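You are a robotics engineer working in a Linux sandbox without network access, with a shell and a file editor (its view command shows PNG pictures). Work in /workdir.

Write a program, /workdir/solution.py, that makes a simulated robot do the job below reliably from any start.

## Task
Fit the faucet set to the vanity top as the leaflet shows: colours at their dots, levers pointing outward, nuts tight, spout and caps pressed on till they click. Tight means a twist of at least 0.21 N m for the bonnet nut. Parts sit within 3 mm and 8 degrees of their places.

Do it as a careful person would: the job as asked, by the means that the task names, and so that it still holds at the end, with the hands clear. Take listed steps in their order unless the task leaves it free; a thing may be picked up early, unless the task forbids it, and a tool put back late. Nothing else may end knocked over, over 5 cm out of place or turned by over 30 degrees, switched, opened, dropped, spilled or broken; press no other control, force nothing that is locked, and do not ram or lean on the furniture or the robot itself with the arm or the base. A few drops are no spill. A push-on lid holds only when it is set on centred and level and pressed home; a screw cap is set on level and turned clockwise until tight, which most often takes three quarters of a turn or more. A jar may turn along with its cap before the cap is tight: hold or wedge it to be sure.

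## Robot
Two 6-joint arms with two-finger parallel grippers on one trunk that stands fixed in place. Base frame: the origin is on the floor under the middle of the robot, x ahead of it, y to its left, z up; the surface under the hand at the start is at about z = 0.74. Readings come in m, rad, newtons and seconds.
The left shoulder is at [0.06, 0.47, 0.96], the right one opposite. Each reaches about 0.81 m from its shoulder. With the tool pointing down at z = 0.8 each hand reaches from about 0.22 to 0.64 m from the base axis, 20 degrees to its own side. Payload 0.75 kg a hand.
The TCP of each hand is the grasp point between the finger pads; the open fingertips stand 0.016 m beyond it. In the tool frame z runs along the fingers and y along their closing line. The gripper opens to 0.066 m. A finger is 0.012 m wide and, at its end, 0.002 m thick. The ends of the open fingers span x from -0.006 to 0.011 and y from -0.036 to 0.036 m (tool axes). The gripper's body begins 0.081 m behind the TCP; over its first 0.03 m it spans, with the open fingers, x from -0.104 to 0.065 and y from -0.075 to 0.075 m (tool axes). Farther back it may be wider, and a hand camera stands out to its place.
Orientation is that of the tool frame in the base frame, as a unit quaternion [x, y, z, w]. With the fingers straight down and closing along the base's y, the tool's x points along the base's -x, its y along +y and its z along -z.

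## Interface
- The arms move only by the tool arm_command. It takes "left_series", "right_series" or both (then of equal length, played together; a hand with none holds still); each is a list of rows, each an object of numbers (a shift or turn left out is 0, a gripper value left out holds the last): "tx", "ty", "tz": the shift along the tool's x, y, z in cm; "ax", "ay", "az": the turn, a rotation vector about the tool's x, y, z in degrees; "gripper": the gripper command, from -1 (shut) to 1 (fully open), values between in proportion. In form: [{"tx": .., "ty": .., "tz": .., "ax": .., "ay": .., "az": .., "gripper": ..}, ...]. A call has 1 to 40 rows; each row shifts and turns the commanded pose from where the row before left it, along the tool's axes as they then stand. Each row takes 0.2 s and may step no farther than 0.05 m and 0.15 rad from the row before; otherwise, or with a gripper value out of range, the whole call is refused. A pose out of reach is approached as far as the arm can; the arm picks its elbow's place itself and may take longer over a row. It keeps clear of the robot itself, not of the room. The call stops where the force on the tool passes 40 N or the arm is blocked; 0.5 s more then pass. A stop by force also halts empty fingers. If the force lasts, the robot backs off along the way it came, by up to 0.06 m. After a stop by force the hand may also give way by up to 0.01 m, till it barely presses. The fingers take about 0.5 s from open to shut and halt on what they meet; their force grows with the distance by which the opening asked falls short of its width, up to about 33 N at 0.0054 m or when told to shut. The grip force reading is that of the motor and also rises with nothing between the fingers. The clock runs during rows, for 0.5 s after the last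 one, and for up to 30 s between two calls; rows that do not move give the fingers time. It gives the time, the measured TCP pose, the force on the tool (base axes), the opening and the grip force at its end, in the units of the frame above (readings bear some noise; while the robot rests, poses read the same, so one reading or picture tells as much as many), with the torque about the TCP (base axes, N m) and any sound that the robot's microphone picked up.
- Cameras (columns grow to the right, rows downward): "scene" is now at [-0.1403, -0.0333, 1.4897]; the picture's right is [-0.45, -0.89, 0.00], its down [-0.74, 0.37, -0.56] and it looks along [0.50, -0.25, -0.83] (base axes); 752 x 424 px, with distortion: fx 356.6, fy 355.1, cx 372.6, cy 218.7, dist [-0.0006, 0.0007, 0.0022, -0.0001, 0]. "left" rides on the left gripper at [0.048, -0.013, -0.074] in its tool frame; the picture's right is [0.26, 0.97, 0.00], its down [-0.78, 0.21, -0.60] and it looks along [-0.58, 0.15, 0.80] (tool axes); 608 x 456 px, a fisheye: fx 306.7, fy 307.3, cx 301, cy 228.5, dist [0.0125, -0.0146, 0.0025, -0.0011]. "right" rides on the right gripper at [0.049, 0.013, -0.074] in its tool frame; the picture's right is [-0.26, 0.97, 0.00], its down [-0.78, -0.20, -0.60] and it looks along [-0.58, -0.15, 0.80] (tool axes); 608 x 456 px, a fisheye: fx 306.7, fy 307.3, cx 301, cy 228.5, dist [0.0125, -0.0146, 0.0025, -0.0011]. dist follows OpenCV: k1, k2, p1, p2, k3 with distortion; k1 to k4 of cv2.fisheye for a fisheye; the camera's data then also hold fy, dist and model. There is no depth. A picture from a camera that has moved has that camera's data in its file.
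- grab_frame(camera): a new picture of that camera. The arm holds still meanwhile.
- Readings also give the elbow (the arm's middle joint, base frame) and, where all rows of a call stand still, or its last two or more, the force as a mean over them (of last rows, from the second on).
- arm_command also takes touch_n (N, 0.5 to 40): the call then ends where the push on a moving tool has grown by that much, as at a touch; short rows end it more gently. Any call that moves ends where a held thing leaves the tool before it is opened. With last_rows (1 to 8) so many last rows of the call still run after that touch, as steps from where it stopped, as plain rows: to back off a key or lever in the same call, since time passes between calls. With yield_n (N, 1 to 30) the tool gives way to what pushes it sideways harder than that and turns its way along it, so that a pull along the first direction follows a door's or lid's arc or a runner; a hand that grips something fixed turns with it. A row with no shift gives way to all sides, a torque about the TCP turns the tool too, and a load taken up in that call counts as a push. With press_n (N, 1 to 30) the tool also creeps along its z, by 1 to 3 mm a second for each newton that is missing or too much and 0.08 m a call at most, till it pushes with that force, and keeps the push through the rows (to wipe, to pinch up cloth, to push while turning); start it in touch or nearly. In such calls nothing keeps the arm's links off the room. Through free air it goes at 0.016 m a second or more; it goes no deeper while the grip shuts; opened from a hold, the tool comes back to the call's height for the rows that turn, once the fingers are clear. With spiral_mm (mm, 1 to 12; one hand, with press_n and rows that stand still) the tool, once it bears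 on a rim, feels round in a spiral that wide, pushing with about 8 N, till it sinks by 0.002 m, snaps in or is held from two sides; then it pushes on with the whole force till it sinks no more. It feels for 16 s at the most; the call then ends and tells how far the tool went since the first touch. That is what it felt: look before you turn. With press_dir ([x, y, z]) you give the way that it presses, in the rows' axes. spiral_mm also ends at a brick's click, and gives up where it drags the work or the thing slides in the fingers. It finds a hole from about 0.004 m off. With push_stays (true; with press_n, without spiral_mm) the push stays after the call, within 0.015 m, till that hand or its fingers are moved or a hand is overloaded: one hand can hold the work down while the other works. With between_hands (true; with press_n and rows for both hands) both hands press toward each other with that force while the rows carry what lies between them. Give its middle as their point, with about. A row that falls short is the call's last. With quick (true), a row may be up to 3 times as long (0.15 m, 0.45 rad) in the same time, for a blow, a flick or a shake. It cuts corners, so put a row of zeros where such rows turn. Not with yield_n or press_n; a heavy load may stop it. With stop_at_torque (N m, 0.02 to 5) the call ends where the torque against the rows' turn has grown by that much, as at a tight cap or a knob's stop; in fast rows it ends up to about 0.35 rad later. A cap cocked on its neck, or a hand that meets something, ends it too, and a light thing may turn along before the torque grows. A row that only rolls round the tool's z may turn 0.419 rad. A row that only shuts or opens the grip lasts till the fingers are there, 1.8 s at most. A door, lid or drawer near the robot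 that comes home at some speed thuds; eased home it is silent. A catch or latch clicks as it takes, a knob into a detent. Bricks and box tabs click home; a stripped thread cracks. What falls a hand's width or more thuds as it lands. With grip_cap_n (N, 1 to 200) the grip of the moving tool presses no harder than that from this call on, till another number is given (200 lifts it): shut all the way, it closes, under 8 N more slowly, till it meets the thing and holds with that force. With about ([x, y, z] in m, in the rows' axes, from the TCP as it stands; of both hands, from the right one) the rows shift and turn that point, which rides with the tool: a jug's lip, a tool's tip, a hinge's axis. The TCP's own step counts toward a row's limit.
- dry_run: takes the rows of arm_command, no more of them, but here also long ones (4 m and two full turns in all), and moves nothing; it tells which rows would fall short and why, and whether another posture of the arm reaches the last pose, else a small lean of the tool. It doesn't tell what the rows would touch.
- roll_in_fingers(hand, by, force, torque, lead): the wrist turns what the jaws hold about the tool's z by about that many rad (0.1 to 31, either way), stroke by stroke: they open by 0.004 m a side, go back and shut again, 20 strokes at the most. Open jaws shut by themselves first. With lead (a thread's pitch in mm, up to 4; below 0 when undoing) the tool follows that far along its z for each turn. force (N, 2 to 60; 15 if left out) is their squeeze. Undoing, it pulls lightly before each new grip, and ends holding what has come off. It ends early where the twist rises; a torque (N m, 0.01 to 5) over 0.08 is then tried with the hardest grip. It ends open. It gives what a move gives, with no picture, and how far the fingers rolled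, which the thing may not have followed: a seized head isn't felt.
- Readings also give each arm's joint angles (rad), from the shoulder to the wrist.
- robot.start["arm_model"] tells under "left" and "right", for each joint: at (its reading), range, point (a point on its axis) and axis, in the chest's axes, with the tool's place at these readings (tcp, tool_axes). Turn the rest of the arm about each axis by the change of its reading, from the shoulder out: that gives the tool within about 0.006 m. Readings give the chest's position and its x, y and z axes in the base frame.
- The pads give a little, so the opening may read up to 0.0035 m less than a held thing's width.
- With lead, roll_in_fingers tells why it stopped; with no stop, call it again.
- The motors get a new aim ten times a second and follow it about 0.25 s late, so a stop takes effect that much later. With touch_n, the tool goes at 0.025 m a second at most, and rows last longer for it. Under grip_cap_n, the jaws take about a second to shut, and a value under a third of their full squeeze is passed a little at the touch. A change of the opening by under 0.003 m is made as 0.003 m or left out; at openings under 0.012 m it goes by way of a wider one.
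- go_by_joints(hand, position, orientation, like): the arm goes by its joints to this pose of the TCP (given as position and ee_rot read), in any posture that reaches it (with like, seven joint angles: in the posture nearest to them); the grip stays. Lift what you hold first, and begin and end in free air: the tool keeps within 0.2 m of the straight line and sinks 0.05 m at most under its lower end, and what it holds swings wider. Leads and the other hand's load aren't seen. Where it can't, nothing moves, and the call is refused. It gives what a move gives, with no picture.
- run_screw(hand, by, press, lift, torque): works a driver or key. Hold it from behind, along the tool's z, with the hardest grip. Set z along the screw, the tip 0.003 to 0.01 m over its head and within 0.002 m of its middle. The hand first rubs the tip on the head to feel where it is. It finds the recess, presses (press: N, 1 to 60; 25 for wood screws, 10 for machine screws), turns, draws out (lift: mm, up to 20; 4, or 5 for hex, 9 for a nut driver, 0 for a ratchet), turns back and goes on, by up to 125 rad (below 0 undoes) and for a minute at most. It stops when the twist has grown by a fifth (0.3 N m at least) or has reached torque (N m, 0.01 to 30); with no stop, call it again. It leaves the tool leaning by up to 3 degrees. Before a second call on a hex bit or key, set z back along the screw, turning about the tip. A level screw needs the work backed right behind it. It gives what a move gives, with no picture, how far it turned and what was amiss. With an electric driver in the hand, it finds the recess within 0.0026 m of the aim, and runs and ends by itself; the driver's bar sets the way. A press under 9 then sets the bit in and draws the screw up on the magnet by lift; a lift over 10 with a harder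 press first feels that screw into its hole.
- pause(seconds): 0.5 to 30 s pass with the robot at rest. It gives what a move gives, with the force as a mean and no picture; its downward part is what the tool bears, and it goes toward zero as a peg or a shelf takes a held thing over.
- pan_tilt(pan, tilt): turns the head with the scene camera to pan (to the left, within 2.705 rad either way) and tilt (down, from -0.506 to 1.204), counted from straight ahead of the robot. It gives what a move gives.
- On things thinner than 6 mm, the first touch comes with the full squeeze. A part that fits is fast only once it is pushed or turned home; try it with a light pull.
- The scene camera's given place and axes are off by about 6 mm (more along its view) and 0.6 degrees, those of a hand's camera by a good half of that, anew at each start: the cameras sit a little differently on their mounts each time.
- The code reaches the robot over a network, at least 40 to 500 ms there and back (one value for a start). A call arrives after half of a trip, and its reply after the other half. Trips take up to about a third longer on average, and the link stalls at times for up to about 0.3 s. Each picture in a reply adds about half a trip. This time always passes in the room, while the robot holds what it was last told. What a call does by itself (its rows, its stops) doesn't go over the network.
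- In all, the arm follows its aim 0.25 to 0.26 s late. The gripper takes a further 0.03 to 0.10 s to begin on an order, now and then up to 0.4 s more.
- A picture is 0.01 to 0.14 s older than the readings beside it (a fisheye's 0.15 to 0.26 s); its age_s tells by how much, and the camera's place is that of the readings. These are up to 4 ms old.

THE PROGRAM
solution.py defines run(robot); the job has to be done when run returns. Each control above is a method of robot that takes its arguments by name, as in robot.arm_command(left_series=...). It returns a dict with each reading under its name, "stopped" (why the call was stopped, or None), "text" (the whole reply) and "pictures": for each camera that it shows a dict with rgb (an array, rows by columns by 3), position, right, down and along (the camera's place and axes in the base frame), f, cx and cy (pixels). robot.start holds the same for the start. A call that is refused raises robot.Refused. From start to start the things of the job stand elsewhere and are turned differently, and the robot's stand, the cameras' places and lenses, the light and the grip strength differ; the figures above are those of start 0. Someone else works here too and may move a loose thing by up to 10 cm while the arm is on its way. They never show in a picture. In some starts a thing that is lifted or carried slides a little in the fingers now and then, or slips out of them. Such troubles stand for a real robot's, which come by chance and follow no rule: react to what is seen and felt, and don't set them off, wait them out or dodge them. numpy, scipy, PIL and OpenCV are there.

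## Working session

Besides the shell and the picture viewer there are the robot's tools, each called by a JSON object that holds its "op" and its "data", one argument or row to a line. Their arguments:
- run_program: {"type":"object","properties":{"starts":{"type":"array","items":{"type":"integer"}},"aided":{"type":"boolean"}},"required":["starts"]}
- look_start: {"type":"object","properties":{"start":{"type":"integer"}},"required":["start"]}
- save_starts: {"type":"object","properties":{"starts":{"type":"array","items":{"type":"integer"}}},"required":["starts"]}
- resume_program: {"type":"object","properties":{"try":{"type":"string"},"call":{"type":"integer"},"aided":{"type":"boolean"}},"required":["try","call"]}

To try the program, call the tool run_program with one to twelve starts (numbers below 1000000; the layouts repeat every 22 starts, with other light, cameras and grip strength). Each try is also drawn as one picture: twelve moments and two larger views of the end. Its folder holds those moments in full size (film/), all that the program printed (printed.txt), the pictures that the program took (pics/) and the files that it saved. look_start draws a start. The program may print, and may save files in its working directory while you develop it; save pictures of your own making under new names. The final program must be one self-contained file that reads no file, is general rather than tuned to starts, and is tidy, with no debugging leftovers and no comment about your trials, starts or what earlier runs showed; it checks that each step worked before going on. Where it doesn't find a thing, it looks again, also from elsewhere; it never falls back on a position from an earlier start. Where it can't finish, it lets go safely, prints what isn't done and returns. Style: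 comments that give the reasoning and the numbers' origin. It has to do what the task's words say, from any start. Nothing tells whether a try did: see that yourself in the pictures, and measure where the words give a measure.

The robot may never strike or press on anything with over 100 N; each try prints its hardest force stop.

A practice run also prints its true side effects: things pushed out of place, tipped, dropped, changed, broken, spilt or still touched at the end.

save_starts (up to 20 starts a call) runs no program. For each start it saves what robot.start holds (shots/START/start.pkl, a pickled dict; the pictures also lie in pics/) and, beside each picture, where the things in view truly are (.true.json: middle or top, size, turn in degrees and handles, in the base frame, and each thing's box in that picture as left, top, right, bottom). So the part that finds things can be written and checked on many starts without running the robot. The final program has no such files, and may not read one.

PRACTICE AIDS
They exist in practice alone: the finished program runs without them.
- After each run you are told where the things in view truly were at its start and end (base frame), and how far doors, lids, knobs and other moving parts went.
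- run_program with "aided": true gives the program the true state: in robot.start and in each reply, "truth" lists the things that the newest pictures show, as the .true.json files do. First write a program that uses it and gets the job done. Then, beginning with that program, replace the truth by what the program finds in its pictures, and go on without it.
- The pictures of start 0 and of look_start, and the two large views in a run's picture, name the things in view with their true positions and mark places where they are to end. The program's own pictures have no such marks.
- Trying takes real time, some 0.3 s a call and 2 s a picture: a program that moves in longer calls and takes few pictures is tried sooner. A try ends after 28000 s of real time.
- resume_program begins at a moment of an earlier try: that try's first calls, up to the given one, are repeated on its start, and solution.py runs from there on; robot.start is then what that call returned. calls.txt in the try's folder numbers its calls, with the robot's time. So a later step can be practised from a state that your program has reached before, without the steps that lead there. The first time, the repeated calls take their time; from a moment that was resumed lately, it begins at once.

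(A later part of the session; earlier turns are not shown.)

```bash
cd /workdir; cat src/a_geom.py src/c_vision.py
```

```text
import itertools
import re

import cv2
import numpy as np
from scipy.interpolate import CubicSpline
from scipy.linalg import block_diag
from scipy.spatial.transform import Rotation

MM = 0.001
DEG = np.pi / 180
EYE = np.eye(3)
X, Y, Z = EYE
ORIGIN = np.zeros(3)


# ---------------------------------------------------------------- geometry

def unit(v):
    v = np.asarray(v, float)
    return v / np.maximum(np.linalg.norm(v, axis=-1, keepdims=True), 1e-12)


def norm(v):
    return np.linalg.norm(v, axis=-1)


def turn(vector):
    """Rotation matrix of a rotation vector."""
    return cv2.Rodrigues(np.array(vector, float))[0]


def turn_of(matrix):
    return Rotation.from_matrix(matrix).as_rotvec()


def swing(a, b):
    """The shortest rotation that takes direction a to direction b."""
    axis = np.cross(a, b)
    return turn(unit(axis) * np.arctan2(norm(axis), np.dot(a, b)))


def heading(v):
    return np.arctan2(v[1], v[0])


def wrap(angle):
    return (angle + np.pi) % (2 * np.pi) - np.pi


class Pose:
    """A rigid placement; calling it carries points out of its frame."""

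    def __init__(self, p=(0, 0, 0), R=EYE):
        self.p, self.R = np.array(p, float), np.array(R, float)

    def __call__(self, points):
        return np.asarray(points, float) @ self.R.T + self.p

    def __matmul__(self, other):
        return Pose(self(other.p), self.R @ other.R)

    @property
    def inv(self):
        return Pose(-self.p @ self.R, self.R.T)

    @property
    def axis(self):
        return self.R[:, 2]

    def shifted(self, by):
        return Pose(self.p + by, self.R)

    def turned(self, R, about=None):
        about = self.p if about is None else about
        return Pose(about + R @ (self.p - about), R @ self.R)

    def nudged(self, twist):
        """Shifted by twist[:3] and turned by twist[3:], both in its own axes."""
        return self @ Pose(twist[:3], turn(twist[3:]))

    def twist_to(self, other):
        step = self.inv @ other
        return np.r_[step.p, turn_of(step.R)]


def hand_axes(yaw, tilt=0.0, lean=0.0):
    """Tool axes with the fingers down, tilted toward the heading yaw and leant to its left."""
    return turn(Z * yaw) @ turn(Y * (np.pi - tilt)) @ turn(X * -lean)
# ---------------------------------------------------------------- outlines

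def circle(radius, height, angles):
    """Points and tangents of a level circle round the z axis."""
    c, s = np.cos(angles), np.sin(angles)
    return np.c_[radius * c, radius * s, height + 0 * c], np.c_[-s, c, 0 * c]


def joined(outlines):
    return tuple(np.concatenate(column) for column in zip(*outlines))


class Lathe:
    """A solid of revolution, given by its section: (radius, height) in mm, anticlockwise.
    A point within a straight side stands for the edge of a painted band."""
    CELL = 0.2 * MM

    def __init__(self, *section):
        self.section = np.array(section, float) * MM
        self.radius, self.top = self.section.max(0)
        self.bottom = self.section[:, 1].min()
        self.sides = np.roll(self.section, -1, 0) - self.section
        self.normals = unit(self.sides[:, ::-1] * [1, -1])
        cells = np.round((self.section - [0, self.bottom]) / self.CELL).astype(np.int32) + [0, 2]
        solid = np.zeros(cells.max(0)[::-1] + 3, np.uint8)
        cv2.fillPoly(solid, [cells.astype(np.int32)], 1)
        self.solid = cv2.erode(solid, np.ones((3, 3), np.uint8)).astype(bool)

    def hides(self, points, eye):
        """Which points are behind this solid, seen from the eye."""
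        size = np.hypot(self.radius, (self.top - self.bottom) / 2) + MM
        hidden = norm(np.cross(Z * (self.top + self.bottom) / 2 - eye, unit(points - eye))) < size
        steps = np.r_[0.6:12:0.8, 12:130:1.8] * MM
        along = points[hidden, None] + unit(eye - points[hidden])[:, None] * steps[:, None]
        rows = np.clip((along[..., 2] - self.bottom) / self.CELL + 2.5, 0, len(self.solid) - 1)
        columns = np.minimum(norm(along[..., :2]) / self.CELL + 0.5, self.solid.shape[1] - 1)
        hidden[hidden] = self.solid[rows.astype(int), columns.astype(int)].any(1)
        return hidden

    def outline(self, eye, spacing):
        """Points and tangents of the rims and flanks that show as edges from the eye."""
        away, bearing = max(norm(eye[:2]), 1e-6), heading(eye)
        pieces = []
        for i, (r, h) in enumerate(self.section):
            before, after = self.normals[i - 1], self.normals[i]
            if r > 0:
                angles = np.linspace(0, 2 * np.pi, max(10, int(6.3 * r / spacing)), endpoint=False)
                sight = np.c_[away * np.cos(angles) - r, np.full(len(angles), eye[2] - h)]
                front, back = sight @ before > 0, sight @ after > 0
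                # A bend of under 40 degrees shows only where it is the silhouette.
                shown = front != back if np.cos(40 * DEG) < before @ after < 1 - 1e-9 else front | back
                pieces.append(circle(r, h, angles[shown] + bearing))
            if abs(after[0]) > 0.05 and r + self.sides[i, 0] / 2 > 0:
                grazing = (r - after[1] * (eye[2] - h) / after[0]) / away
                for angle in np.arccos(grazing) * np.array([1, -1]) if abs(grazing) < 1 else ():
                    plane = np.array([[np.cos(angle + bearing), np.sin(angle + bearing), 0], Z])
                    start, side = self.section[i] @ plane, self.sides[i] @ plane
                    count = round(norm(np.cross(side, unit(eye - start))) / spacing)
                    shares = (np.arange(count)[:, None] + 0.5) / max(count, 1)
                    pieces.append((start + shares * side, np.tile(unit(side), (count, 1))))
        points, tangents = joined(pieces)
        shown = ~self.hides(points, eye)
        return points[shown], tangents[shown]

    def hull(self):
        angles = np.arange(16) * np.pi / 8
        return np.concatenate([circle(r, h, angles)[0] for r, h in self.section])


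class Wire:
    """Fixed edges: points with their tangents."""

    def __init__(self, *pieces):
        self.points, self.tangents = joined(pieces)

    def outline(self, eye, spacing):
        return self.points, self.tangents

    def hull(self):
        return self.points


def line(a, b, count):
    return np.linspace(a, b, count), np.tile(unit(np.subtract(b, a)), (count, 1))


class Slab:
    """A flat top with rounded edges, which show sharply only on the sides away from the eye."""

    def __init__(self, corners):
        self.sides = list(zip(corners, np.roll(corners, -1, 0)))

    def hull(self):
        return np.array([corner * [1, 1, level] for corner, _ in self.sides for level in (0, 1)])

    def outline(self, eye, spacing):
        return joined(line(0.95 * a + 0.05 * b, 0.05 * a + 0.95 * b, 20)
                      for a, b in self.sides if np.cross(unit(b - a), eye - a)[2] > 0.01)


class Tube:
    """An oval bar that is bent in the xz plane, given by points of its middle line:
    (x, z, half its thickness, half its width) in mm."""

    def __init__(self, *knots):
        knots = np.array(knots, float) * MM
        way = np.r_[0, np.cumsum(norm(np.diff(knots[:, :2], axis=0)))]
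        x, z, thick, wide = CubicSpline(way, knots)(np.arange(0, way[-1], 0.15 * MM)).T
        self.middle, self.radii = np.c_[x, 0 * x, z], np.c_[thick, wide, thick]

    def hides(self, points, eye):
        rays, middle = unit(points - eye), self.middle[::20] - eye
        along = rays @ middle.T
        inside = (self.radii[::20].min(1) - 0.5 * MM) ** 2 - (norm(middle) ** 2 - along ** 2)
        return ((inside > 0) & (along - np.sqrt(abs(inside)) < norm(points - eye)[:, None])).any(1)

    def outline(self, eye, spacing):
        across = unit(np.cross(np.gradient(self.middle, axis=0), eye - self.middle))
        pieces = []
        for side in (1, -1):
            flank = self.middle + side * self.radii * unit(self.radii * across)
            # Where a bend is seen end-on, a short stretch of it makes a long stretch of outline.
            way = np.cumsum(norm(np.gradient(unit(flank - eye), axis=0))) * norm(eye)
            chosen = np.unique(way // (1.5 * spacing), return_index=True)[1]
            chosen = chosen[~self.hides(flank[chosen], eye)]
            pieces.append((flank[chosen], unit(np.cross(across, eye - flank))[chosen]))
        return joined(pieces)

    def hull(self):
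        stations = np.linspace(0, len(self.middle) - 1, 10).astype(int)
        return np.concatenate([self.middle[stations] + way * self.radii[stations] for way in (*EYE, *-EYE)])


class Group:
    """Shapes, each with its offset; the solids among them hide the rest."""

    def __init__(self, *members):
        self.members = [(shape, np.array(offset, float)) for shape, offset in members]

    def outline(self, eye, spacing):
        pieces = []
        for index, (shape, offset) in enumerate(self.members):
            points, tangents = shape.outline(eye - offset, spacing)
            points = points + offset
            for other, (solid, place) in enumerate(self.members):
                if other != index and hasattr(solid, 'hides'):
                    shown = ~solid.hides(points - place, eye - place)
                    points, tangents = points[shown], tangents[shown]
            pieces.append((points, tangents))
        return joined(pieces)

    def hides(self, points, eye):
        return np.any([solid.hides(points - place, eye - place)
                       for solid, place in self.members if hasattr(solid, 'hides')], 0)

    def hull(self):
        return np.concatenate([shape.hull() + offset for shape, offset in self.members])


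class Exposed:
    """What shows of a shape that is sunk in up to some height and stands among other solids,
    which are given with their poses in its frame."""

    def __init__(self, shape, height, solids=()):
        self.shape, self.height, self.solids = shape, height, solids

    def outline(self, eye, spacing):
        points, tangents = self.shape.outline(eye, spacing)
        shown = points[:, 2] > self.height
        for solid, pose in self.solids:
            shown[shown] = ~solid.hides(pose.inv(points[shown]), pose.inv(eye))
        return points[shown], tangents[shown]


# ---------------------------------------------------------------- pictures

class Match:
    """A shape laid over a picture: its pose, the share of its outline that lies on edges,
    the share that is in view, and the information (inverse covariance) on its twist."""

    def __init__(self, pose, score=0.0, seen=0.0, information=np.zeros((6, 6))):
        self.pose, self.score, self.seen, self.information = pose, score, seen, information


class View:
    """A picture of a hand's fisheye, with the pose of the camera."""

    def __init__(self, picture, camera=None):
        self.camera = camera
        self.focal = np.array([picture['f'], picture['fy']])
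        self.centre = np.array([picture['cx'], picture['cy']])
        self.angles = np.linspace(0, 1.5, 400)
        self.radii = self.angles * np.polyval(np.r_[picture['dist'][::-1], 1], self.angles ** 2)
        # Blur mixes light, not grey values, so edges lie true in the squared picture.
        light = cv2.GaussianBlur(picture['rgb'].astype(np.float32) ** 2, (0, 0), 0.7)
        self.rgb = np.sqrt(light).astype(np.uint8)
        # Brightness and two colour differences; colour counts more, as shadows don't change it.
        mixed = light @ np.float32([[1 / 3, 1 / 3, 1 / 3], [0.8, 0, -0.8], [-0.5, 1, -0.5]]).T
        to_grey = 0.5 / np.sqrt(cv2.GaussianBlur(mixed[..., 0], (0, 0), 5) + 400)[..., None]
        # The slopes are in 32nds of a grey value per pixel.
        self.slopes = [np.int16(cv2.Scharr(mixed, -1, *order) * to_grey) for order in ((1, 0), (0, 1))]
        self.grain = max(20, float(np.median(norm(self.slopes[0][20:200:2, 100:500:2]))))
        self.clear = np.zeros(self.rgb.shape[:2], np.uint8)
        cv2.circle(self.clear, tuple(self.centre.astype(int)), 332, 1, -1)   # the lens's image circle
        self.clear[:3] = self.clear[-3:] = self.clear[:, :3] = self.clear[:, -3:] = 0

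    @property
    def pose(self):
        return self.camera

    def project(self, points):
        local = self.pose.inv(points)
        angle = np.arctan2(norm(local[..., :2]), local[..., 2])
        radius = np.interp(angle, self.angles, self.radii)
        return self.centre + self.focal * unit(local[..., :2]) * radius[..., None]

    def rays(self, pixels):
        flat = (np.asarray(pixels, float) - self.centre) / self.focal
        angle = np.interp(norm(flat), self.radii, self.angles)[..., None]
        return np.concatenate([unit(flat) * np.sin(angle), np.cos(angle)], -1) @ self.pose.R.T

    def on_level(self, pixels, height):
        rays = self.rays(pixels)
        return self.pose.p + rays * (height - self.pose.p[2]) / np.minimum(rays[..., 2:], -1e-3)

    @staticmethod
    def sample(image, pixels, how=cv2.INTER_LINEAR):
        flat = np.asarray(pixels, np.float32).reshape(-1, 2)
        count = len(flat)
        flat = np.resize(flat, (count // 1000 + 1, 1000, 2))   # remap takes no very long rows
        values = cv2.remap(image, flat, None, how).reshape(-1, *image.shape[2:])
        return values[:count].reshape(*pixels.shape[:-1], *image.shape[2:])

    def shows(self, pixels):
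        return self.sample(self.clear, pixels, cv2.INTER_NEAREST) > 0

    def cover(self, points, margin=3):
        """Marks what lies behind the convex hull of these points as not seen."""
        hull = cv2.convexHull(np.round(self.project(points)).astype(np.int32))
        cv2.fillConvexPoly(self.clear, hull, 0)
        cv2.polylines(self.clear, [hull], True, 0, 2 * margin)

    def outline(self, shape, pose, pixels_apart=2.5):
        """The shape's edge points (in its own frame), their pixels and the normals there."""
        eye = pose.inv(self.pose.p)
        points, tangents = shape.outline(eye, pixels_apart * norm(eye) / self.focal[0])
        pixels = self.project(pose(points))
        along = unit(self.project(pose(points + 0.1 * MM * tangents)) - pixels)
        return points, pixels, along[:, ::-1] * [1, -1]

    def contrast(self, pixels, normals):
        """How steeply the picture changes across an edge, less how it changes along it."""
        dx, dy = (self.sample(slope, pixels) for slope in self.slopes)
        nx, ny = normals[..., :1].astype(np.float32), normals[..., 1:].astype(np.float32)
        across = norm(dx * nx + dy * ny)
        return across, np.maximum(across - norm(dx * ny - dy * nx), 0)

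    def edgeness(self, contrast):
        """From 0 for grain to 1 for a clear edge, so that no glint outweighs a whole rim."""
        return contrast ** 2 / (contrast ** 2 + (2.5 * self.grain) ** 2)

    def tally(self, shape, pose, shifts):
        """For each shift of the shape, how many points of its outline lie on edges, and out of how many."""
        points, _, normals = self.outline(shape, pose, 3.5)
        if not len(points):
            return np.zeros(len(shifts)), np.ones(len(shifts))
        every = max(1, len(points) // 120)
        pixels = self.project(pose(points[::every]) + shifts[:, None])
        shown = self.shows(pixels)
        edges = self.edgeness(self.contrast(pixels, normals[::every])[1]) * shown
        return edges.sum(1), shown.sum(1) + 0.2 * shown.shape[1] + 1

    def slide(self, shape, pose, shifts):
        return pose.shifted(shifts[np.divide(*self.tally(shape, pose, shifts)).argmax()])

    def fit(self, shape, pose, doubt, prior=None, reaches=(3, 2, 1.5, 1.2)):
        """Pulls the outline onto the nearest edges. The doubt is the covariance of the twist
        from the prior pose; the reaches tell how many pixels each round searches."""
        prior, stiffness = prior or pose, np.linalg.inv(doubt)
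        for reach in reaches:
            points, pixels, normals = self.outline(shape, pose)
            shown = self.shows(pixels)
            if shown.sum() < 8:
                return Match(pose)
            points, pixels, normals = points[shown], pixels[shown], normals[shown]
            steps = np.arange(-np.ceil(2 * reach), np.ceil(2 * reach) + 0.1, 0.5)
            across, contrast = self.contrast(pixels[:, None] + steps[:, None] * normals[:, None],
                                             normals[:, None])
            low, mid, high = across[:, :-4], across[:, 2:-2], across[:, 4:]
            peak = (mid >= across[:, 1:-3]) & (mid > across[:, 3:-1])
            offsets = steps[2:-2] + np.clip((high - low) / np.maximum(4 * mid - 2 * low - 2 * high, 1e-6),
                                            -0.5, 0.5)
            strength = peak * self.edgeness(contrast[:, 2:-2])
            appeal = strength * np.sqrt(mid) * np.exp(-0.5 * (offsets / reach) ** 2)
            best = np.arange(len(points)), appeal.argmax(1)
            offsets, strength = offsets[best], strength[best]
            weights = strength / (1 + (2 * offsets / reach) ** 2)
            slopes = np.transpose([((self.project(pose.nudged(step)(points)) - pixels) * normals).sum(1)
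                                   for step in np.eye(6) * 1e-5]) / 1e-5
            # Neighbouring edge points share their errors, so each counts as good to a pixel only.
            information = slopes.T @ (slopes * weights[:, None])
            pull = slopes.T @ (weights * offsets) + stiffness @ pose.twist_to(prior)
            twist = np.linalg.solve(information + stiffness, pull)
            pose = pose.nudged(twist)
        score = np.mean(strength * np.exp(-0.5 * (offsets - slopes @ twist) ** 2))
        return Match(pose, score, shown.mean(), information)


def grid(reach, step, u=X, v=Y):
    """Shifts that fill a disc in the plane of u and v."""
    ticks = np.arange(-int(reach / step), int(reach / step) + 1) * step
    a, b = (m.ravel() for m in np.meshgrid(ticks, ticks))
    inside = np.hypot(a, b) <= reach
    return a[inside, None] * u + b[inside, None] * v


def spread(level, height, tilt=1e-5, yaw=1e-5, axes=EYE):
    """The covariance of a twist in the given axes, from its standard deviations."""
    root = np.diag([level, level, height, tilt, tilt, yaw]) @ block_diag(axes, axes)
    return root.T @ root
```

```bash
cd /workdir; cat src/d_shapes.py src/f_room.py; cat dev/lib.py dev/tr.py
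```

```text
# ---------------------------------------------------------------- the things of the job

TABLE = 0.74
DECK = TABLE + 85 * MM
TIGHT = 0.21   # N m

# Places on the vanity top. Its frame has the origin at the foot of the spout's shank,
# x toward the back and y to the left.
SHANK = ORIGIN
VALVES = np.array([(0, 101.6, 0), (0, -101.6, 0)]) * MM
DOTS = np.array([(-11, 152.3, 0), (-11, -152.3, 0)]) * MM
GUIDE = np.array([39, 0, 0]) * MM
DRAIN = np.array([-118.5, 0, -50]) * MM
CORNERS = np.array([(51.8, 210.4, -2.5), (-228, 210.4, -2.5), (-228, -210.4, -2.5), (51.8, -210.4, -2.5)]) * MM


def box(xs, ys, zs):
    return np.array(list(itertools.product(xs, ys, zs))) * MM


def oblong(length, width, height):
    return box((length / 2, -length / 2), (width / 2, -width / 2), [height])[[0, 2, 3, 1]]


def disc(radius, count):
    return circle(radius * MM, 0, np.arange(count) * 2 * np.pi / count)


def stub(bore, radius, height):
    return Lathe((bore, 0), (17.5, 0), (17.5, 2), (radius, 2), (radius, height), (bore, height))


DECK_MARKS = [(Slab(CORNERS), SHANK), (Wire(disc(8, 16)), DOTS[0]), (Wire(disc(8, 16)), DOTS[1])]
VANITY = Group(*DECK_MARKS, (Wire(disc(27, 36), disc(15.6, 24)), DRAIN), (stub(4.7, 7.75, 44), SHANK),
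               (stub(8.8, 12, 28), VALVES[0]), (stub(8.8, 12, 28), VALVES[1]),
               (Lathe((5.5, 0), (6.7, 0), (6.7, 30), (5.5, 30)), GUIDE))

# The four rims round the basin: each one's top, and the foot of its sloping wall.
RIMS = [np.r_[box(*top, [0]), box(*foot, [-50])] for top, foot in (
    (((-50, 52), (-210, 210)), ([-76], (-210, 210))), (((-228, -207), (-210, 210)), ([-177], (-210, 210))),
    (((-228, 52), (133, 210)), ((-228, 52), [108])), (((-228, 52), (-210, -133)), ((-228, 52), [-108])))]
BASIN = box((-207, -50), (-133, 133), [-50])
# The leaflet is an A3 sheet that leans back on a prop. The robot's stand overhangs the table.
SHEET = np.array([(-66, 208, 2), (66, 208, 268), (66, -208, 268), (-66, -208, 2)]) * MM
LEAFLET = np.r_[box((-85, 100), (-220, 220), [0]), box((50, 80), (-220, 220), [280])]
STAND = box((-300, 178), (-625, 625), (740, 860))

# Classes of colour. Odd is whatever differs from the ground round it.
CLOTH, BLACK, GREY, WHITE, WOOD, BRASS, RED, BLUE, ODD = (1 << bit for bit in range(9))


def band(radius, height):
    return disc(radius, 12)[0] + Z * height * MM


OVER = (1e-6, 0, 1)   # upside down


class Kind:
    """A sort of part. Its origin is on its axis, at its foot. The looks are pairs of colours and
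    of the points on and beside it that have them. It falls with one of some directions down."""

    def __init__(self, name, shape, looks=(), falls=(), round_=True, holds=()):
        self.name, self.shape, self.falls, self.round, self.holds = name, shape, falls, round_, holds
        self.looks = [*looks] + [(kind.looks[-1][0], seat(kind.looks[-1][1])) for kind, seat, _ in holds]
        self.points = shape.hull()
        self.top = self.points[:, 2].max()
        self.middle = (self.points.min(0) + self.points.max(0)) / 2

    def resting(self, down, yaw):
        """Its pose on level ground, with its middle over the origin."""
        R = turn(Z * yaw) @ swing(unit(down), -Z)
        return Pose(-np.r_[R[:2] @ self.middle, (self.points @ R[2]).min()], R)

    def postures(self, downs, step):
        return [self.resting(down, yaw * DEG) for down in downs
                for yaw in range(0, 1 if self.round and norm(down[:2]) < 0.1 else 360, step)]


# The sections are measured in close-ups of the parts.
CARTRIDGE_SHAPE = Lathe((0, 0), (8.2, 0), (8.2, 7), (8.2, 22.8), (10.5, 22.8), (10.5, 26.2), (6.5, 26.2),
                        (6.5, 31.7), (6.5, 44), (4.45, 45.3), (4.45, 71.1), (3.2, 73), (0, 73))
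CAP_SHAPE = Lathe((4.8, 0), (9.05, 0), (9.05, 10.5), (7.15, 13.5), (0, 13.5), (0, 9), (4.8, 9))
CARTRIDGES = [Kind(f'{name} cartridge', CARTRIDGE_SHAPE, [(colour, band(3, 38))], [(1, 0, 0.12), (1, 0, -0.1)])
              for name, colour in (('red', RED), ('blue', BLUE))]
CAPS = [Kind(f'{name} cap', CAP_SHAPE, [(colour, band(4, 9)), (CLOTH, band(20, 0))], [X, OVER])
        for name, colour in (('red', RED), ('blue', BLUE))]
NUT = Kind('bonnet nut', Lathe((12.5, 0), (16.1, 0), (16.1, 17.6), (7, 17.9), (7, 16), (12.5, 16)),
           [(BRASS, band(11, 15)), (CLOTH, band(28, 0))], [X, OVER])
RING = Kind('base ring', Lathe((18.3, 0), (26.55, 0), (26.55, 7.4), (18.3, 7.4)),
            [(BLACK, band(22.5, 6)), (CLOTH, band(8, 0)), (CLOTH, band(36, 0))])
SLEEVE = Kind('seal sleeve', Lathe((8.8, 0), (12.1, 0), (12.1, 17), (8.8, 17)),
              [(WHITE, band(10.5, 15)), (CLOTH, band(24, 0))], [X])
BELL = Kind('handle bell', Lathe((22, 0), (25.6, 0), (25.6, 8.9), (23.7, 11), (21.6, 16), (20.2, 28), (17.6, 35),
                                 (13.6, 40), (11.9, 44), (11.9, 46), (6.9, 46), (6.9, 41), (17, 28)),
            [(GREY | WHITE, band(9.5, 45)), (BLACK | CLOTH, band(2, 45)), (CLOTH, band(38, 0))],
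            [(1, 0, 0.29), OVER])
STOPPER = Kind('drain stopper', Lathe((0, 0), (15, 0), (15, 19.5), (6.8, 19.5), (6.8, 30.4), (17.5, 30.4),
                                      (17.5, 33.7), (19.2, 33.7), (19.2, 41.5), (16.6, 44.9), (0, 44.9)),
               [(GREY | WHITE, band(13, 45)), (GREY | WHITE, band(2, 45)), (CLOTH, band(38, 0))],
               [(1, 0, -0.12), OVER])
PIN = Kind('lift pin', Lathe((0, 0), (2.5, 0), (2.5, 73.9), (6.5, 73.9), (6.5, 86), (4.5, 88), (0, 88)),
           [(GREY | WHITE, band(2, 81))], [(1, 0, -0.055)])
LEVER = Kind('lever', Group((Lathe((4.8, 0), (11.85, 0), (11.85, 14.5), (11.05, 16), (4.8, 16)), ORIGIN),
                            (Tube((12, 9.6, 5.4, 5.5), (30, 10.3, 4.9, 5.1), (50, 10.8, 4.3, 5.7),
                                  (68, 8.6, 4.2, 6.5)), ORIGIN)),
             [(GREY | WHITE, band(8, 15)), (GREY | WHITE, box(range(20, 70, 5), [0], [12]))],
             [(0.085, 1, 0), (0.085, -1, 0), OVER], round_=False)
SPOUT = Kind('spout', Group((Lathe((0, 0), (25.1, 0), (25.1, 7.5), (21.7, 11), (19.6, 16), (17.1, 35), (14.5, 60),
                                   (13.8, 83), (9, 90), (4, 93), (0, 93.5)), ORIGIN),
                            (Tube((0, 83, 13.8, 13.8), (7.6, 107.5, 13.4, 13.4), (27.5, 122.6, 13, 13),
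                                  (51.6, 125.4, 12.5, 12.5), (74.3, 116.5, 12.1, 12.1), (89.1, 96.2, 11.7, 11.7)),
                             ORIGIN)),
             [(GREY | WHITE, box(range(25, 70, 5), [0], [126]))], [(0.04, 1, 0.11), (0.04, -1, 0.11)], round_=False)
# The holders: which parts come on them, where, and how deep their holes or high their pegs are.
BLOCK = Kind('drilled block', Slab(oblong(180, 60, 28)), [(WOOD, box(range(-80, 81, 20), (-22, 22), [27]))],
             round_=False, holds=[(kind, Pose((x * MM, 0, 5.7 * MM)), 22 * MM)
                                  for kind, x in ((CARTRIDGES[0], -60), (PIN, 0), (CARTRIDGES[1], 60))])
BOARD = Kind('peg board', Slab(oblong(190, 140, 17.5)), [(WOOD, box(range(-84, 85, 21), (-60, 0, 60), [18]))],
             round_=False, holds=[(LEVER, Pose(np.array([-70, y, 18]) * MM), 20 * MM) for y in (-40, 40)]
             + [(SPOUT, Pose(np.array([60, 40, 18]) * MM, turn(-Z * np.pi / 2)), 40 * MM)])
INVENTORY = {BOARD: 1, BLOCK: 1, CAPS[0]: 1, CAPS[1]: 1, NUT: 2, RING: 3, BELL: 2, STOPPER: 1, SLEEVE: 1}

OPEN = 66 * MM
HARDEST = 200   # the grip cap that leaves the full squeeze


class Grip:
    """How a round stretch of a part is gripped: at what height and width (mm), with what squeeze
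    (N), how far beyond the TCP (mm), and at which angles of the hand to the part (degrees).
    A rough grip only serves to set the part down elsewhere."""

    def __init__(self, height, width, force, depth, cost=0.0, rough=False, aside=0.0, axis=Z, play=16,
                 yaws=(0,), tilts=range(-48, 49, 8), leans=(0,)):
        self.point, self.axis, self.width, self.force = np.array([aside, 0, height]) * MM, axis, width * MM, force
        self.pad, self.gape = np.array([4, 0, depth]) * MM, min((width + play) * MM, OPEN)
        self.cost, self.rough = cost, rough
        self.angles = np.array(list(itertools.product(yaws, tilts, leans))) * DEG

    def grasp(self, *angles):
        """The hand's pose in the frame of the part."""
        R = hand_axes(*angles)
        return Pose(self.point - R @ self.pad, R)

    def grasps(self, kind):
        """All grasps in which the part keeps short of the hand's body."""
        grasps = (self.grasp(*angles) for angles in self.angles)
        return [grasp for grasp in grasps if grasp.inv(kind.points)[:, 2].min() > -62 * MM]


def both(*angles):
    return [*angles] + [-angle for angle in angles]


def makeshifts(width, force, upper, lower):
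    """Grips with the very tips: near the top of a part that lies or is hemmed in, and near the
    foot of one that is upside down."""
    return [Grip(upper, width, force, 13.5, cost=1.5),
            Grip(upper, width, force, 12.5, cost=4, rough=True, play=10, tilts=(0, *both(20, 35, 45), 55),
                 leans=(0, *both(8, 16))),
            Grip(lower, width, force, 13, cost=4, rough=True, tilts=both(124, 135, 146))]


# The squeeze is no harder than the weight asks for: hard fingers flick away what slips from
# them. Ring and sleeve are rubber and have to stay round. The spout hangs from its neck.
NUT_GRIP = Grip(10, 32.2, 10, 9)
STEEP = (-56, -48, 48, 56, 64, 70)   # for what lies
HANDLE = dict(aside=26, axis=X, play=11, yaws=(0, 180), tilts=(-16, 0, 16))
GRIPS = {**dict.fromkeys(CARTRIDGES, [Grip(39, 13, 14, 10), Grip(58, 8.8, 20, 9, cost=1),
                                      Grip(58, 8.8, 25, 14, cost=3, tilts=STEEP)]),
         NUT: [NUT_GRIP, *makeshifts(32.2, 10, 12, 8)],
         RING: [Grip(4.5, 52.8, 4.5, 13), Grip(4.5, 8.2, 5, 13, cost=4, rough=True, aside=22.4, yaws=both(90), play=10,
                                             leans=(0, -12, 12))],
         SLEEVE: [Grip(11, 24.2, 6, 12), *makeshifts(24.2, 6, 11, 6)],
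         BELL: [Grip(22, 42.5, 14, 10), *makeshifts(42.5, 14, 24, 22)[:2], makeshifts(51, 14, 5, 5)[2]],
         LEVER: [Grip(9, 23.6, 20, 11, yaws=(0, 180, *both(15, 30, 150, 165))),
                 Grip(10.3, 11, 25, 12, leans=both(20, 28), **HANDLE),
                 Grip(10.3, 11, 25, 14, cost=4, rough=True, leans=both(40, 50), **HANDLE),
                 makeshifts(23.6, 20, 9, 7)[2]],
         **dict.fromkeys(CAPS, [Grip(8, 18, 8, 12), *makeshifts(18, 8, 8, 5)]),
         STOPPER: [Grip(38, 38, 12, 12), *makeshifts(38, 12, 38, 38)[:2], makeshifts(30, 14, 10, 10)[2]],
         PIN: [Grip(80, 13, 12, 9), Grip(80, 13, 12, 13.5, cost=3, tilts=STEEP)],
         SPOUT: [Grip(108, 27, HARDEST, 2, aside=8, yaws=(0, 180)),
                 Grip(72, 28.5, HARDEST, 9, cost=4, yaws=both(90), tilts=both(32, 40, 48))]}
# The pin can't stand by itself, so it changes hands; the left one then holds it by its rod.
PASSING = [Grip(height, 4.9, 12, 8, cost=(height - 40) / 8, tilts=STEEP) for height in (40, 48)]


class Fit:
    """Heights (mm) of a part's foot over its place: when it is home, when it is only set on,
    when the close fit begins, and when it is clear of all that stands there."""

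    def __init__(self, *heights):
        self.home, self.rest, self.gate, self.clear = np.array(heights) * MM


FITS = {**dict.fromkeys(CARTRIDGES, Fit(5.5, 5.5, 28, 28)), NUT: Fit(19, 24, 35, 79), RING: Fit(0, 0, 3, 79),
        SLEEVE: Fit(4.5, 4.5, 44, 44), BELL: Fit(8, 8, 10, 79), LEVER: Fit(54, 54, 79, 79),
        **dict.fromkeys(CAPS, Fit(70.3, 71.5, 79, 79)), STOPPER: Fit(-27.5, -27.5, 0, 0), PIN: Fit(0, 0, 30, 30),
        SPOUT: Fit(7, 12, 44, 44)}
# ---------------------------------------------------------------- room to move

def filled(corners, spacing):
    """Points on the lines between all corners of a convex body."""
    return np.concatenate([np.linspace(a, b, int(norm(a - b) / spacing) + 2)
                           for a, b in itertools.combinations(corners, 2)])


# The hand behind its fingers: the fingers' rail, the camera, the housing opposite it, the wrist.
# All are taken to begin 5 mm early, as the hand may come that much lower than planned.
HAND_BODY = [filled(box(*spans), 18 * MM) for spans in (
    ((-20, 20), (-75, 75), (-76, -111)), ((35, 65), (-28, 28), (-66, -105)),
    ((-104, -30), (-32, 32), (-95, -145)), ((-35, 35), (-35, 35), (-111, -240)))]
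FINGER_POINTS = np.r_[filled(np.r_[FINGER_BLADE, [(-6 * MM, 3 * MM, 6 * MM)]], 8 * MM), FINGER_ROOT]
VANITY_BODIES = ([filled(rim, 8 * MM) for rim in RIMS] + [BASIN]
                 + [shape.hull() + place for shape, place in VANITY.members if isinstance(shape, Lathe)])


def hand_bodies(opening):
    return HAND_BODY + fingers(FINGER_POINTS, opening)


def hand_points(opening):
    return np.concatenate(hand_bodies(opening))


class Terrain:
    """A map of how high things stand on and round the table."""
    CELL, CORNER, SIZE = 2 * MM, np.array([-0.2, -1.1]), (600, 900)

    def __init__(self, bodies):
        slices = []
        for points in bodies:
            levels = np.linspace(points[:, 2].min(), points[:, 2].max(), 16)
            slices += [(top, points[points[:, 2] >= foot - 1e-9]) for foot, top in zip(levels, levels[1:])]
        self.heights = np.full(self.SIZE, TABLE, np.float32)
        for top, points in sorted(slices, key=lambda piece: piece[0]):
            cv2.fillConvexPoly(self.heights, cv2.convexHull(np.int32(np.c_[self.cells(points)[::-1]])), top)
        self.widened = {0: self.heights}

    def cells(self, points):
        cells = np.clip((points[..., :2] - self.CORNER) / self.CELL + 0.5, 0, np.subtract(self.SIZE, 1))
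        return cells[..., 0].astype(int), cells[..., 1].astype(int)

    def height(self, points, margin=0):
        """The greatest height within the margin round each point."""
        if margin not in self.widened:
            size = 2 * round(margin / self.CELL) + 1
            brush = cv2.getStructuringElement(cv2.MORPH_ELLIPSE, (size, size))
            self.widened[margin] = cv2.dilate(self.heights, brush)
        return self.widened[margin][self.cells(points)]

    def headroom(self, points, margin):
        return (points[:, 2] - self.height(points, margin)).min()

    def leeway(self, points):
        """The least shift aside that takes the points well away from all walls, if there is one."""
        shifts = sorted(grid(20 * MM, 4 * MM), key=norm)
        return next((shift for shift in shifts if self.headroom(points + shift, 12 * MM) > 0), ORIGIN)
import glob,sys,pickle,os
sys.path.insert(0,'/workdir/dev')
for _f in sorted(glob.glob('/workdir/src/[a-z]_*.py')): exec(compile(open(_f).read(),_f,'exec'))
np.set_printoptions(precision=2,suppress=True,linewidth=200)
def crop(view,items,size=300,rgb=None,pad=1.25,label='',box=None):
    """items: (shape,pose)"""
    O=[view.outline(s,p)[1] for s,p in items];A=np.concatenate(O)
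    A=np.clip(A,0,[608,456]);c=(A.min(0)+A.max(0))/2;h=max((A.max(0)-A.min(0)).max()*pad/2,15)
    if box: c=np.array(box[:2],float);h=box[2]
    k=size/2/h
    M=np.array([[-k,0,size/2+k*c[0]],[0,-k,size/2+k*c[1]]])
    im=cv2.warpAffine((view.rgb if rgb is None else rgb).astype(np.uint8)[:,:,::-1],M,(size,size),flags=cv2.INTER_CUBIC)
    for j,o in enumerate(O):
        for p,s in zip(o,view.shows(o)):
            q=M@[p[0],p[1],1];cv2.circle(im,(int(q[0]*8),int(q[1]*8)),6,[(0,255,0),(255,0,255),(0,255,255)][j%3] if s else (0,0,255),-1,cv2.LINE_AA,3)
    cv2.putText(im,label,(2,12),0,.4,(0,0,0),3);cv2.putText(im,label,(2,12),0,.4,(255,255,255))
    return im
def sheet(ims,cols=5,name='m1'):
    ims=list(ims)
    while len(ims)%cols: ims.append(ims[0]*0)
    cv2.imwrite(f'/workdir/pics/{name}.png',np.vstack([np.hstack(ims[i:i+cols]) for i in range(0,len(ims),cols)]))
def picpose(p): return Pose(p['position'],Rotation.from_matrix(np.c_[p['right'],p['down'],p['along']]).as_matrix())
from scipy.spatial import cKDTree
def measure(v,pix,nor,reach):
    steps=np.arange(-np.ceil(2*reach),np.ceil(2*reach)+.1,.25)
    a,c=v.contrast(pix[:,None]+steps[:,None]*nor[:,None],nor[:,None])
    lo,mid,hi=a[:,:-8],a[:,4:-4],a[:,8:];pk=(mid>=a[:,3:-5])&(mid>a[:,5:-3]);off=steps[4:-4]+np.clip((hi-lo)/np.maximum(4*mid-2*lo-2*hi,1e-6),-.5,.5)
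    st=pk*v.edgeness(c[:,4:-4]);b=np.arange(len(pix)),(st*np.sqrt(mid)*np.exp(-.5*(off/reach)**2)).argmax(1)
    return off[b],st[b]/(1+(2*off[b]/reach)**2)
def multifit(make,par,obs,sig=1.5,reaches=(3,3,2,2,1.5,1.2,1.2),free=None,fixed=(),quiet=False):
    """make(par)->shape ; obs: list of [view,pose]; free: per-view pose spread"""
    names=[k for k in par if k not in fixed];p0=dict(par);par=dict(par);pri=[o[1] for o in obs]
    for reach in reaches:
        base=make(par);pert=[make({**par,k:par[k]+.1}) for k in names];H=np.eye(len(names))/sig**2;g=np.array([p0[k]-par[k] for k in names])/sig**2;keep=[];rs=[]
        for o,pr in zip(obs,pri):
            v,pose=o;pt,pix,nor=v.outline(base,pose,2);s=v.shows(pix)
            if s.sum()<15: continue
            pt,pix,nor=pt[s],pix[s],nor[s];off,w=measure(v,pix,nor,reach);J=[]
            for sh in pert:
                p2,x2,n2=v.outline(sh,pose,2);d,i=cKDTree(p2).query(pt);c=(n2[i]*nor).sum(1)
                j=((x2[i]-pix)*unit(nor+n2[i]*np.sign(c)[:,None])).sum(1)/.1;lim=1.5*.307/norm(pose(pt)-v.pose.p)
                J.append(j*(np.abs(c)>.9)*(np.abs(j)<lim))
            J=np.array(J).T;rs.append(off[w>.3])
            if free is not None:
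                K=np.transpose([((v.project(pose.nudged(st)(pt))-pix)*nor).sum(1) for st in np.eye(6)*1e-5])/1e-5;S=np.diag(free**-2.)
                A=np.linalg.inv(K.T@(K*w[:,None])+S);Bm=K.T@(J*w[:,None]);b=K.T@(w*off)+S@pose.twist_to(pr);H-=Bm.T@A@Bm;g-=Bm.T@A@b;keep.append((o,A,Bm,b))
            H+=J.T@(J*w[:,None]);g+=J.T@(w*off)
        d=np.linalg.solve(H,g)
        for k,x in zip(names,d): par[k]+=x
        for o,A,Bm,b in keep: o[1]=o[1].nudged(A@(b-Bm@d))
    if not quiet: print(len(rs),'views, mad %.2f'%np.median(np.abs(np.concatenate(rs))),' '.join(f'{k}={par[k]:.2f}({s:.2f})' for k,s in zip(names,np.sqrt(np.diag(np.linalg.inv(H))))))
    return par
def trace(*a): pass
def _named():
    G=globals();N={k:v for k,v in G.items() if isinstance(v,type) and k[0].isupper()}
    N.update({k.name:k for k in [*GRIPS,BLOCK,BOARD]});return N
def save_state(job,path):
    ids={id(v):k for k,v in _named().items()};ids[id(job.robot)]='robot'
    class P(pickle.Pickler):
        def persistent_id(s,o): return ids.get(id(o))
    P(open(path,'wb')).dump(job)
def load_state(path,robot=None):
    N={**_named(),'robot':robot}
    class U(pickle.Unpickler):
        def persistent_load(s,k): return N[k]
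    return U(open(path,'rb')).load()
import rec,time,traceback
TR={'ims':[],'n':0,'low':[]}
def f1(v): return '('+' '.join('%.1f'%x for x in np.ravel(v))+')'
def f0(v): return '('+' '.join('%.0f'%x for x in np.ravel(v))+')'
def keep(view,items,label):
    os.makedirs('tr',exist_ok=True);TR['n']+=1
    try: cv2.imwrite('tr/%04d_%s.png'%(TR['r'].n,label.split()[0]),crop(view,items,250,label='            '+label,pad=1.6))
    except Exception: pass
RUNS=('lower','turn','wiggle','press')
def trace(w,*a):
    n=TR['r'].n
    if w=='FAIL':
        TR['fails']=TR.get('fails',0)+1+3*('nowhere' in str(a[0]) or 'not found' in str(a[0]))
        if TR['fails']>TR.get('maxfail',7): raise RuntimeError('too many: '+str(a[0]))
    if w=='hunt' and not TR.get('go') or w in('sight','vanity') and not TR.get('go') or w=='ease' and a[1][2]<-.001: return
    if w=='lower': TR['low'].append((-a[1]*1000,a[0].push()));return
    if TR['low']:
        L=TR['low'];TR['low']=[]
        print('\n' if TR.get('last') in RUNS else '',n,'  lower',len(L),'free %.1f'%L[0][1],'max %.1f'%max(norm(o[:2]) for o,p in L),*[f1(o)+'%.0f'%p for o,p in L[-3:]]);TR['last']=None
    if w!=TR.get('last') and TR.get('last') in RUNS: print()
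    if w in RUNS or w=='ease':
        if w!=TR.get('last'): print(n,' ',w,end=' ')
        print('%.0f:%.0f'%(norm(a[1][:2])*1000,a[0].torque[2]*100) if w=='turn' else f1(-a[1]*1000)+'%.0f'%a[0].push(),end=' ')
    elif w=='hunt': print(n,'  hunt',a[0].name,*['%.2f/%.2f%s'%(*r[:2],f0(np.r_[r[2].middle*1000,np.arccos(np.clip(r[2].pose.axis[2],-1,1))/DEG])) for r in a[1][:3]])
    elif w=='sight':
        v,t,m=a;print(n,'  sight',t.kind.name,'%.2f/%.2f'%(m.score,m.seen),f1((m.pose.p-t.pose.p)*1000));keep(v,[(Exposed(t.kind.shape,t.sunk),m.pose)],'see %.2f'%m.score)
    elif w=='vanity':
        v,t,m=a;print(n,'  vanity %.2f/%.2f'%(m.score,m.seen),f1(((m.pose@t.pose.inv)(v.hand.p)-v.hand.p)*1000))
    elif w=='hand':
        v,t,m=a;h=v.arm.held;pickle.dump(dict(n=n,kind=t.kind.name,mount=(v.arm.mount.p,v.arm.mount.R),held=(h.p,h.R),hand=(v.hand.p,v.hand.R),opening=v.opening,pad=v.arm.grip.pad,side=v.arm.side),open('hand.pkl','ab'));g=v.hand.inv@(m.pose or v.hand@h);c=v.arm.grip.point
        print(n,'  hand %.2f/%.2f'%(m.score,m.seen),f1(g(c)*1000),'d',f1((g(c)-h(c))*1000),'rot',f1(turn_of(g.R@h.R.T)/DEG),'w%.1f'%(v.opening*1000));keep(v,[(t.kind.shape,v.hand@g)],'hand %.2f'%m.score)
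    elif w=='shut': print(n,' ',w,'%.1f of %.1f'%(a[0].opening*1000,a[1].width*1000),a[0].reply[a[0].side+'_grip_force'])
    elif w=='plan':
        p,c=a[:2];print(n,'PLAN',p.kind.name,f0(p.pose.p*1000),'cost',f1(a[2:]),'t%.0f'%time.process_time(),end=' ')
        print(*((c.arm.side,'g%g tilt %.0f/%.0f'%(c.grip.cost,np.arctan2(-c.grasp.R[2,0],-c.grasp.R[2,2])/DEG,np.arcsin(c.grasp.R[2,1])/DEG),'q',f1(c.arm.chain.joints(p.pose@c.grasp)),f1(c.arm.chain.joints(c.end@c.grasp)),'to',f0(c.end.p*1000)) if c.arm else ()))
    elif w in HOOK: HOOK[w](*a)
    else: print(n,' ',w,*[f1(x) if isinstance(x,(np.ndarray,float)) else x for x in a])
    TR['last']=w
HOOK={}
def said(arm): return ' / '.join(l for l in arm.reply['text'].split('\n') if not l.startswith(('left_','right_','chest','head','clock','right joints','left joints')))
def begin(robot):
    cv2.setNumThreads(1);TR['r']=rec.Rec(robot);sys.stdout=open('out.txt','w',buffering=1);return TR['r'],int(os.getcwd().split('start')[-1].split('_')[0])
def resume(robot,path):
    job=load_state(path,robot)
    for a in job.arms: a.read(robot.start)
    TR['go']=1
    return job
def truth_near(p,r=.06):
    return '; '.join('%s %s t%s y%s'%(t['name'].split()[-1],f0(np.array(t['centre'])*1000),t['tilt'],t['yaw']) for t in TR['r'].last.get('truth',[]) if 'centre' in t and norm(np.array(t['centre'][:2])-p[:2])<r)
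def views_of(run,state,ns=None):
    job=load_state(f'/workdir/runs/{run}/{state}.pkl');L=rec.load(run);V={}
    for n in ns or range(int(state.split('_')[1])+1):
        if L[n][0]=='grab_frame':
            a=getattr(job,L[n][1]['camera']);pic=rec.decode(L[n][2])['pictures'][a.side];r=[l[2] for l in L[:n+1] if a.side+'_gripper_width' in l[2]][-1]
            V[n]=HandView(a,pic,a.nominal.joints(camera_of(pic)@a.read_mount.inv,np.delete(r[a.side+'_joint angles'],2)*a.signs),r[a.side+'_gripper_width']);V[n].raw=pic['rgb']
    return job,V
```

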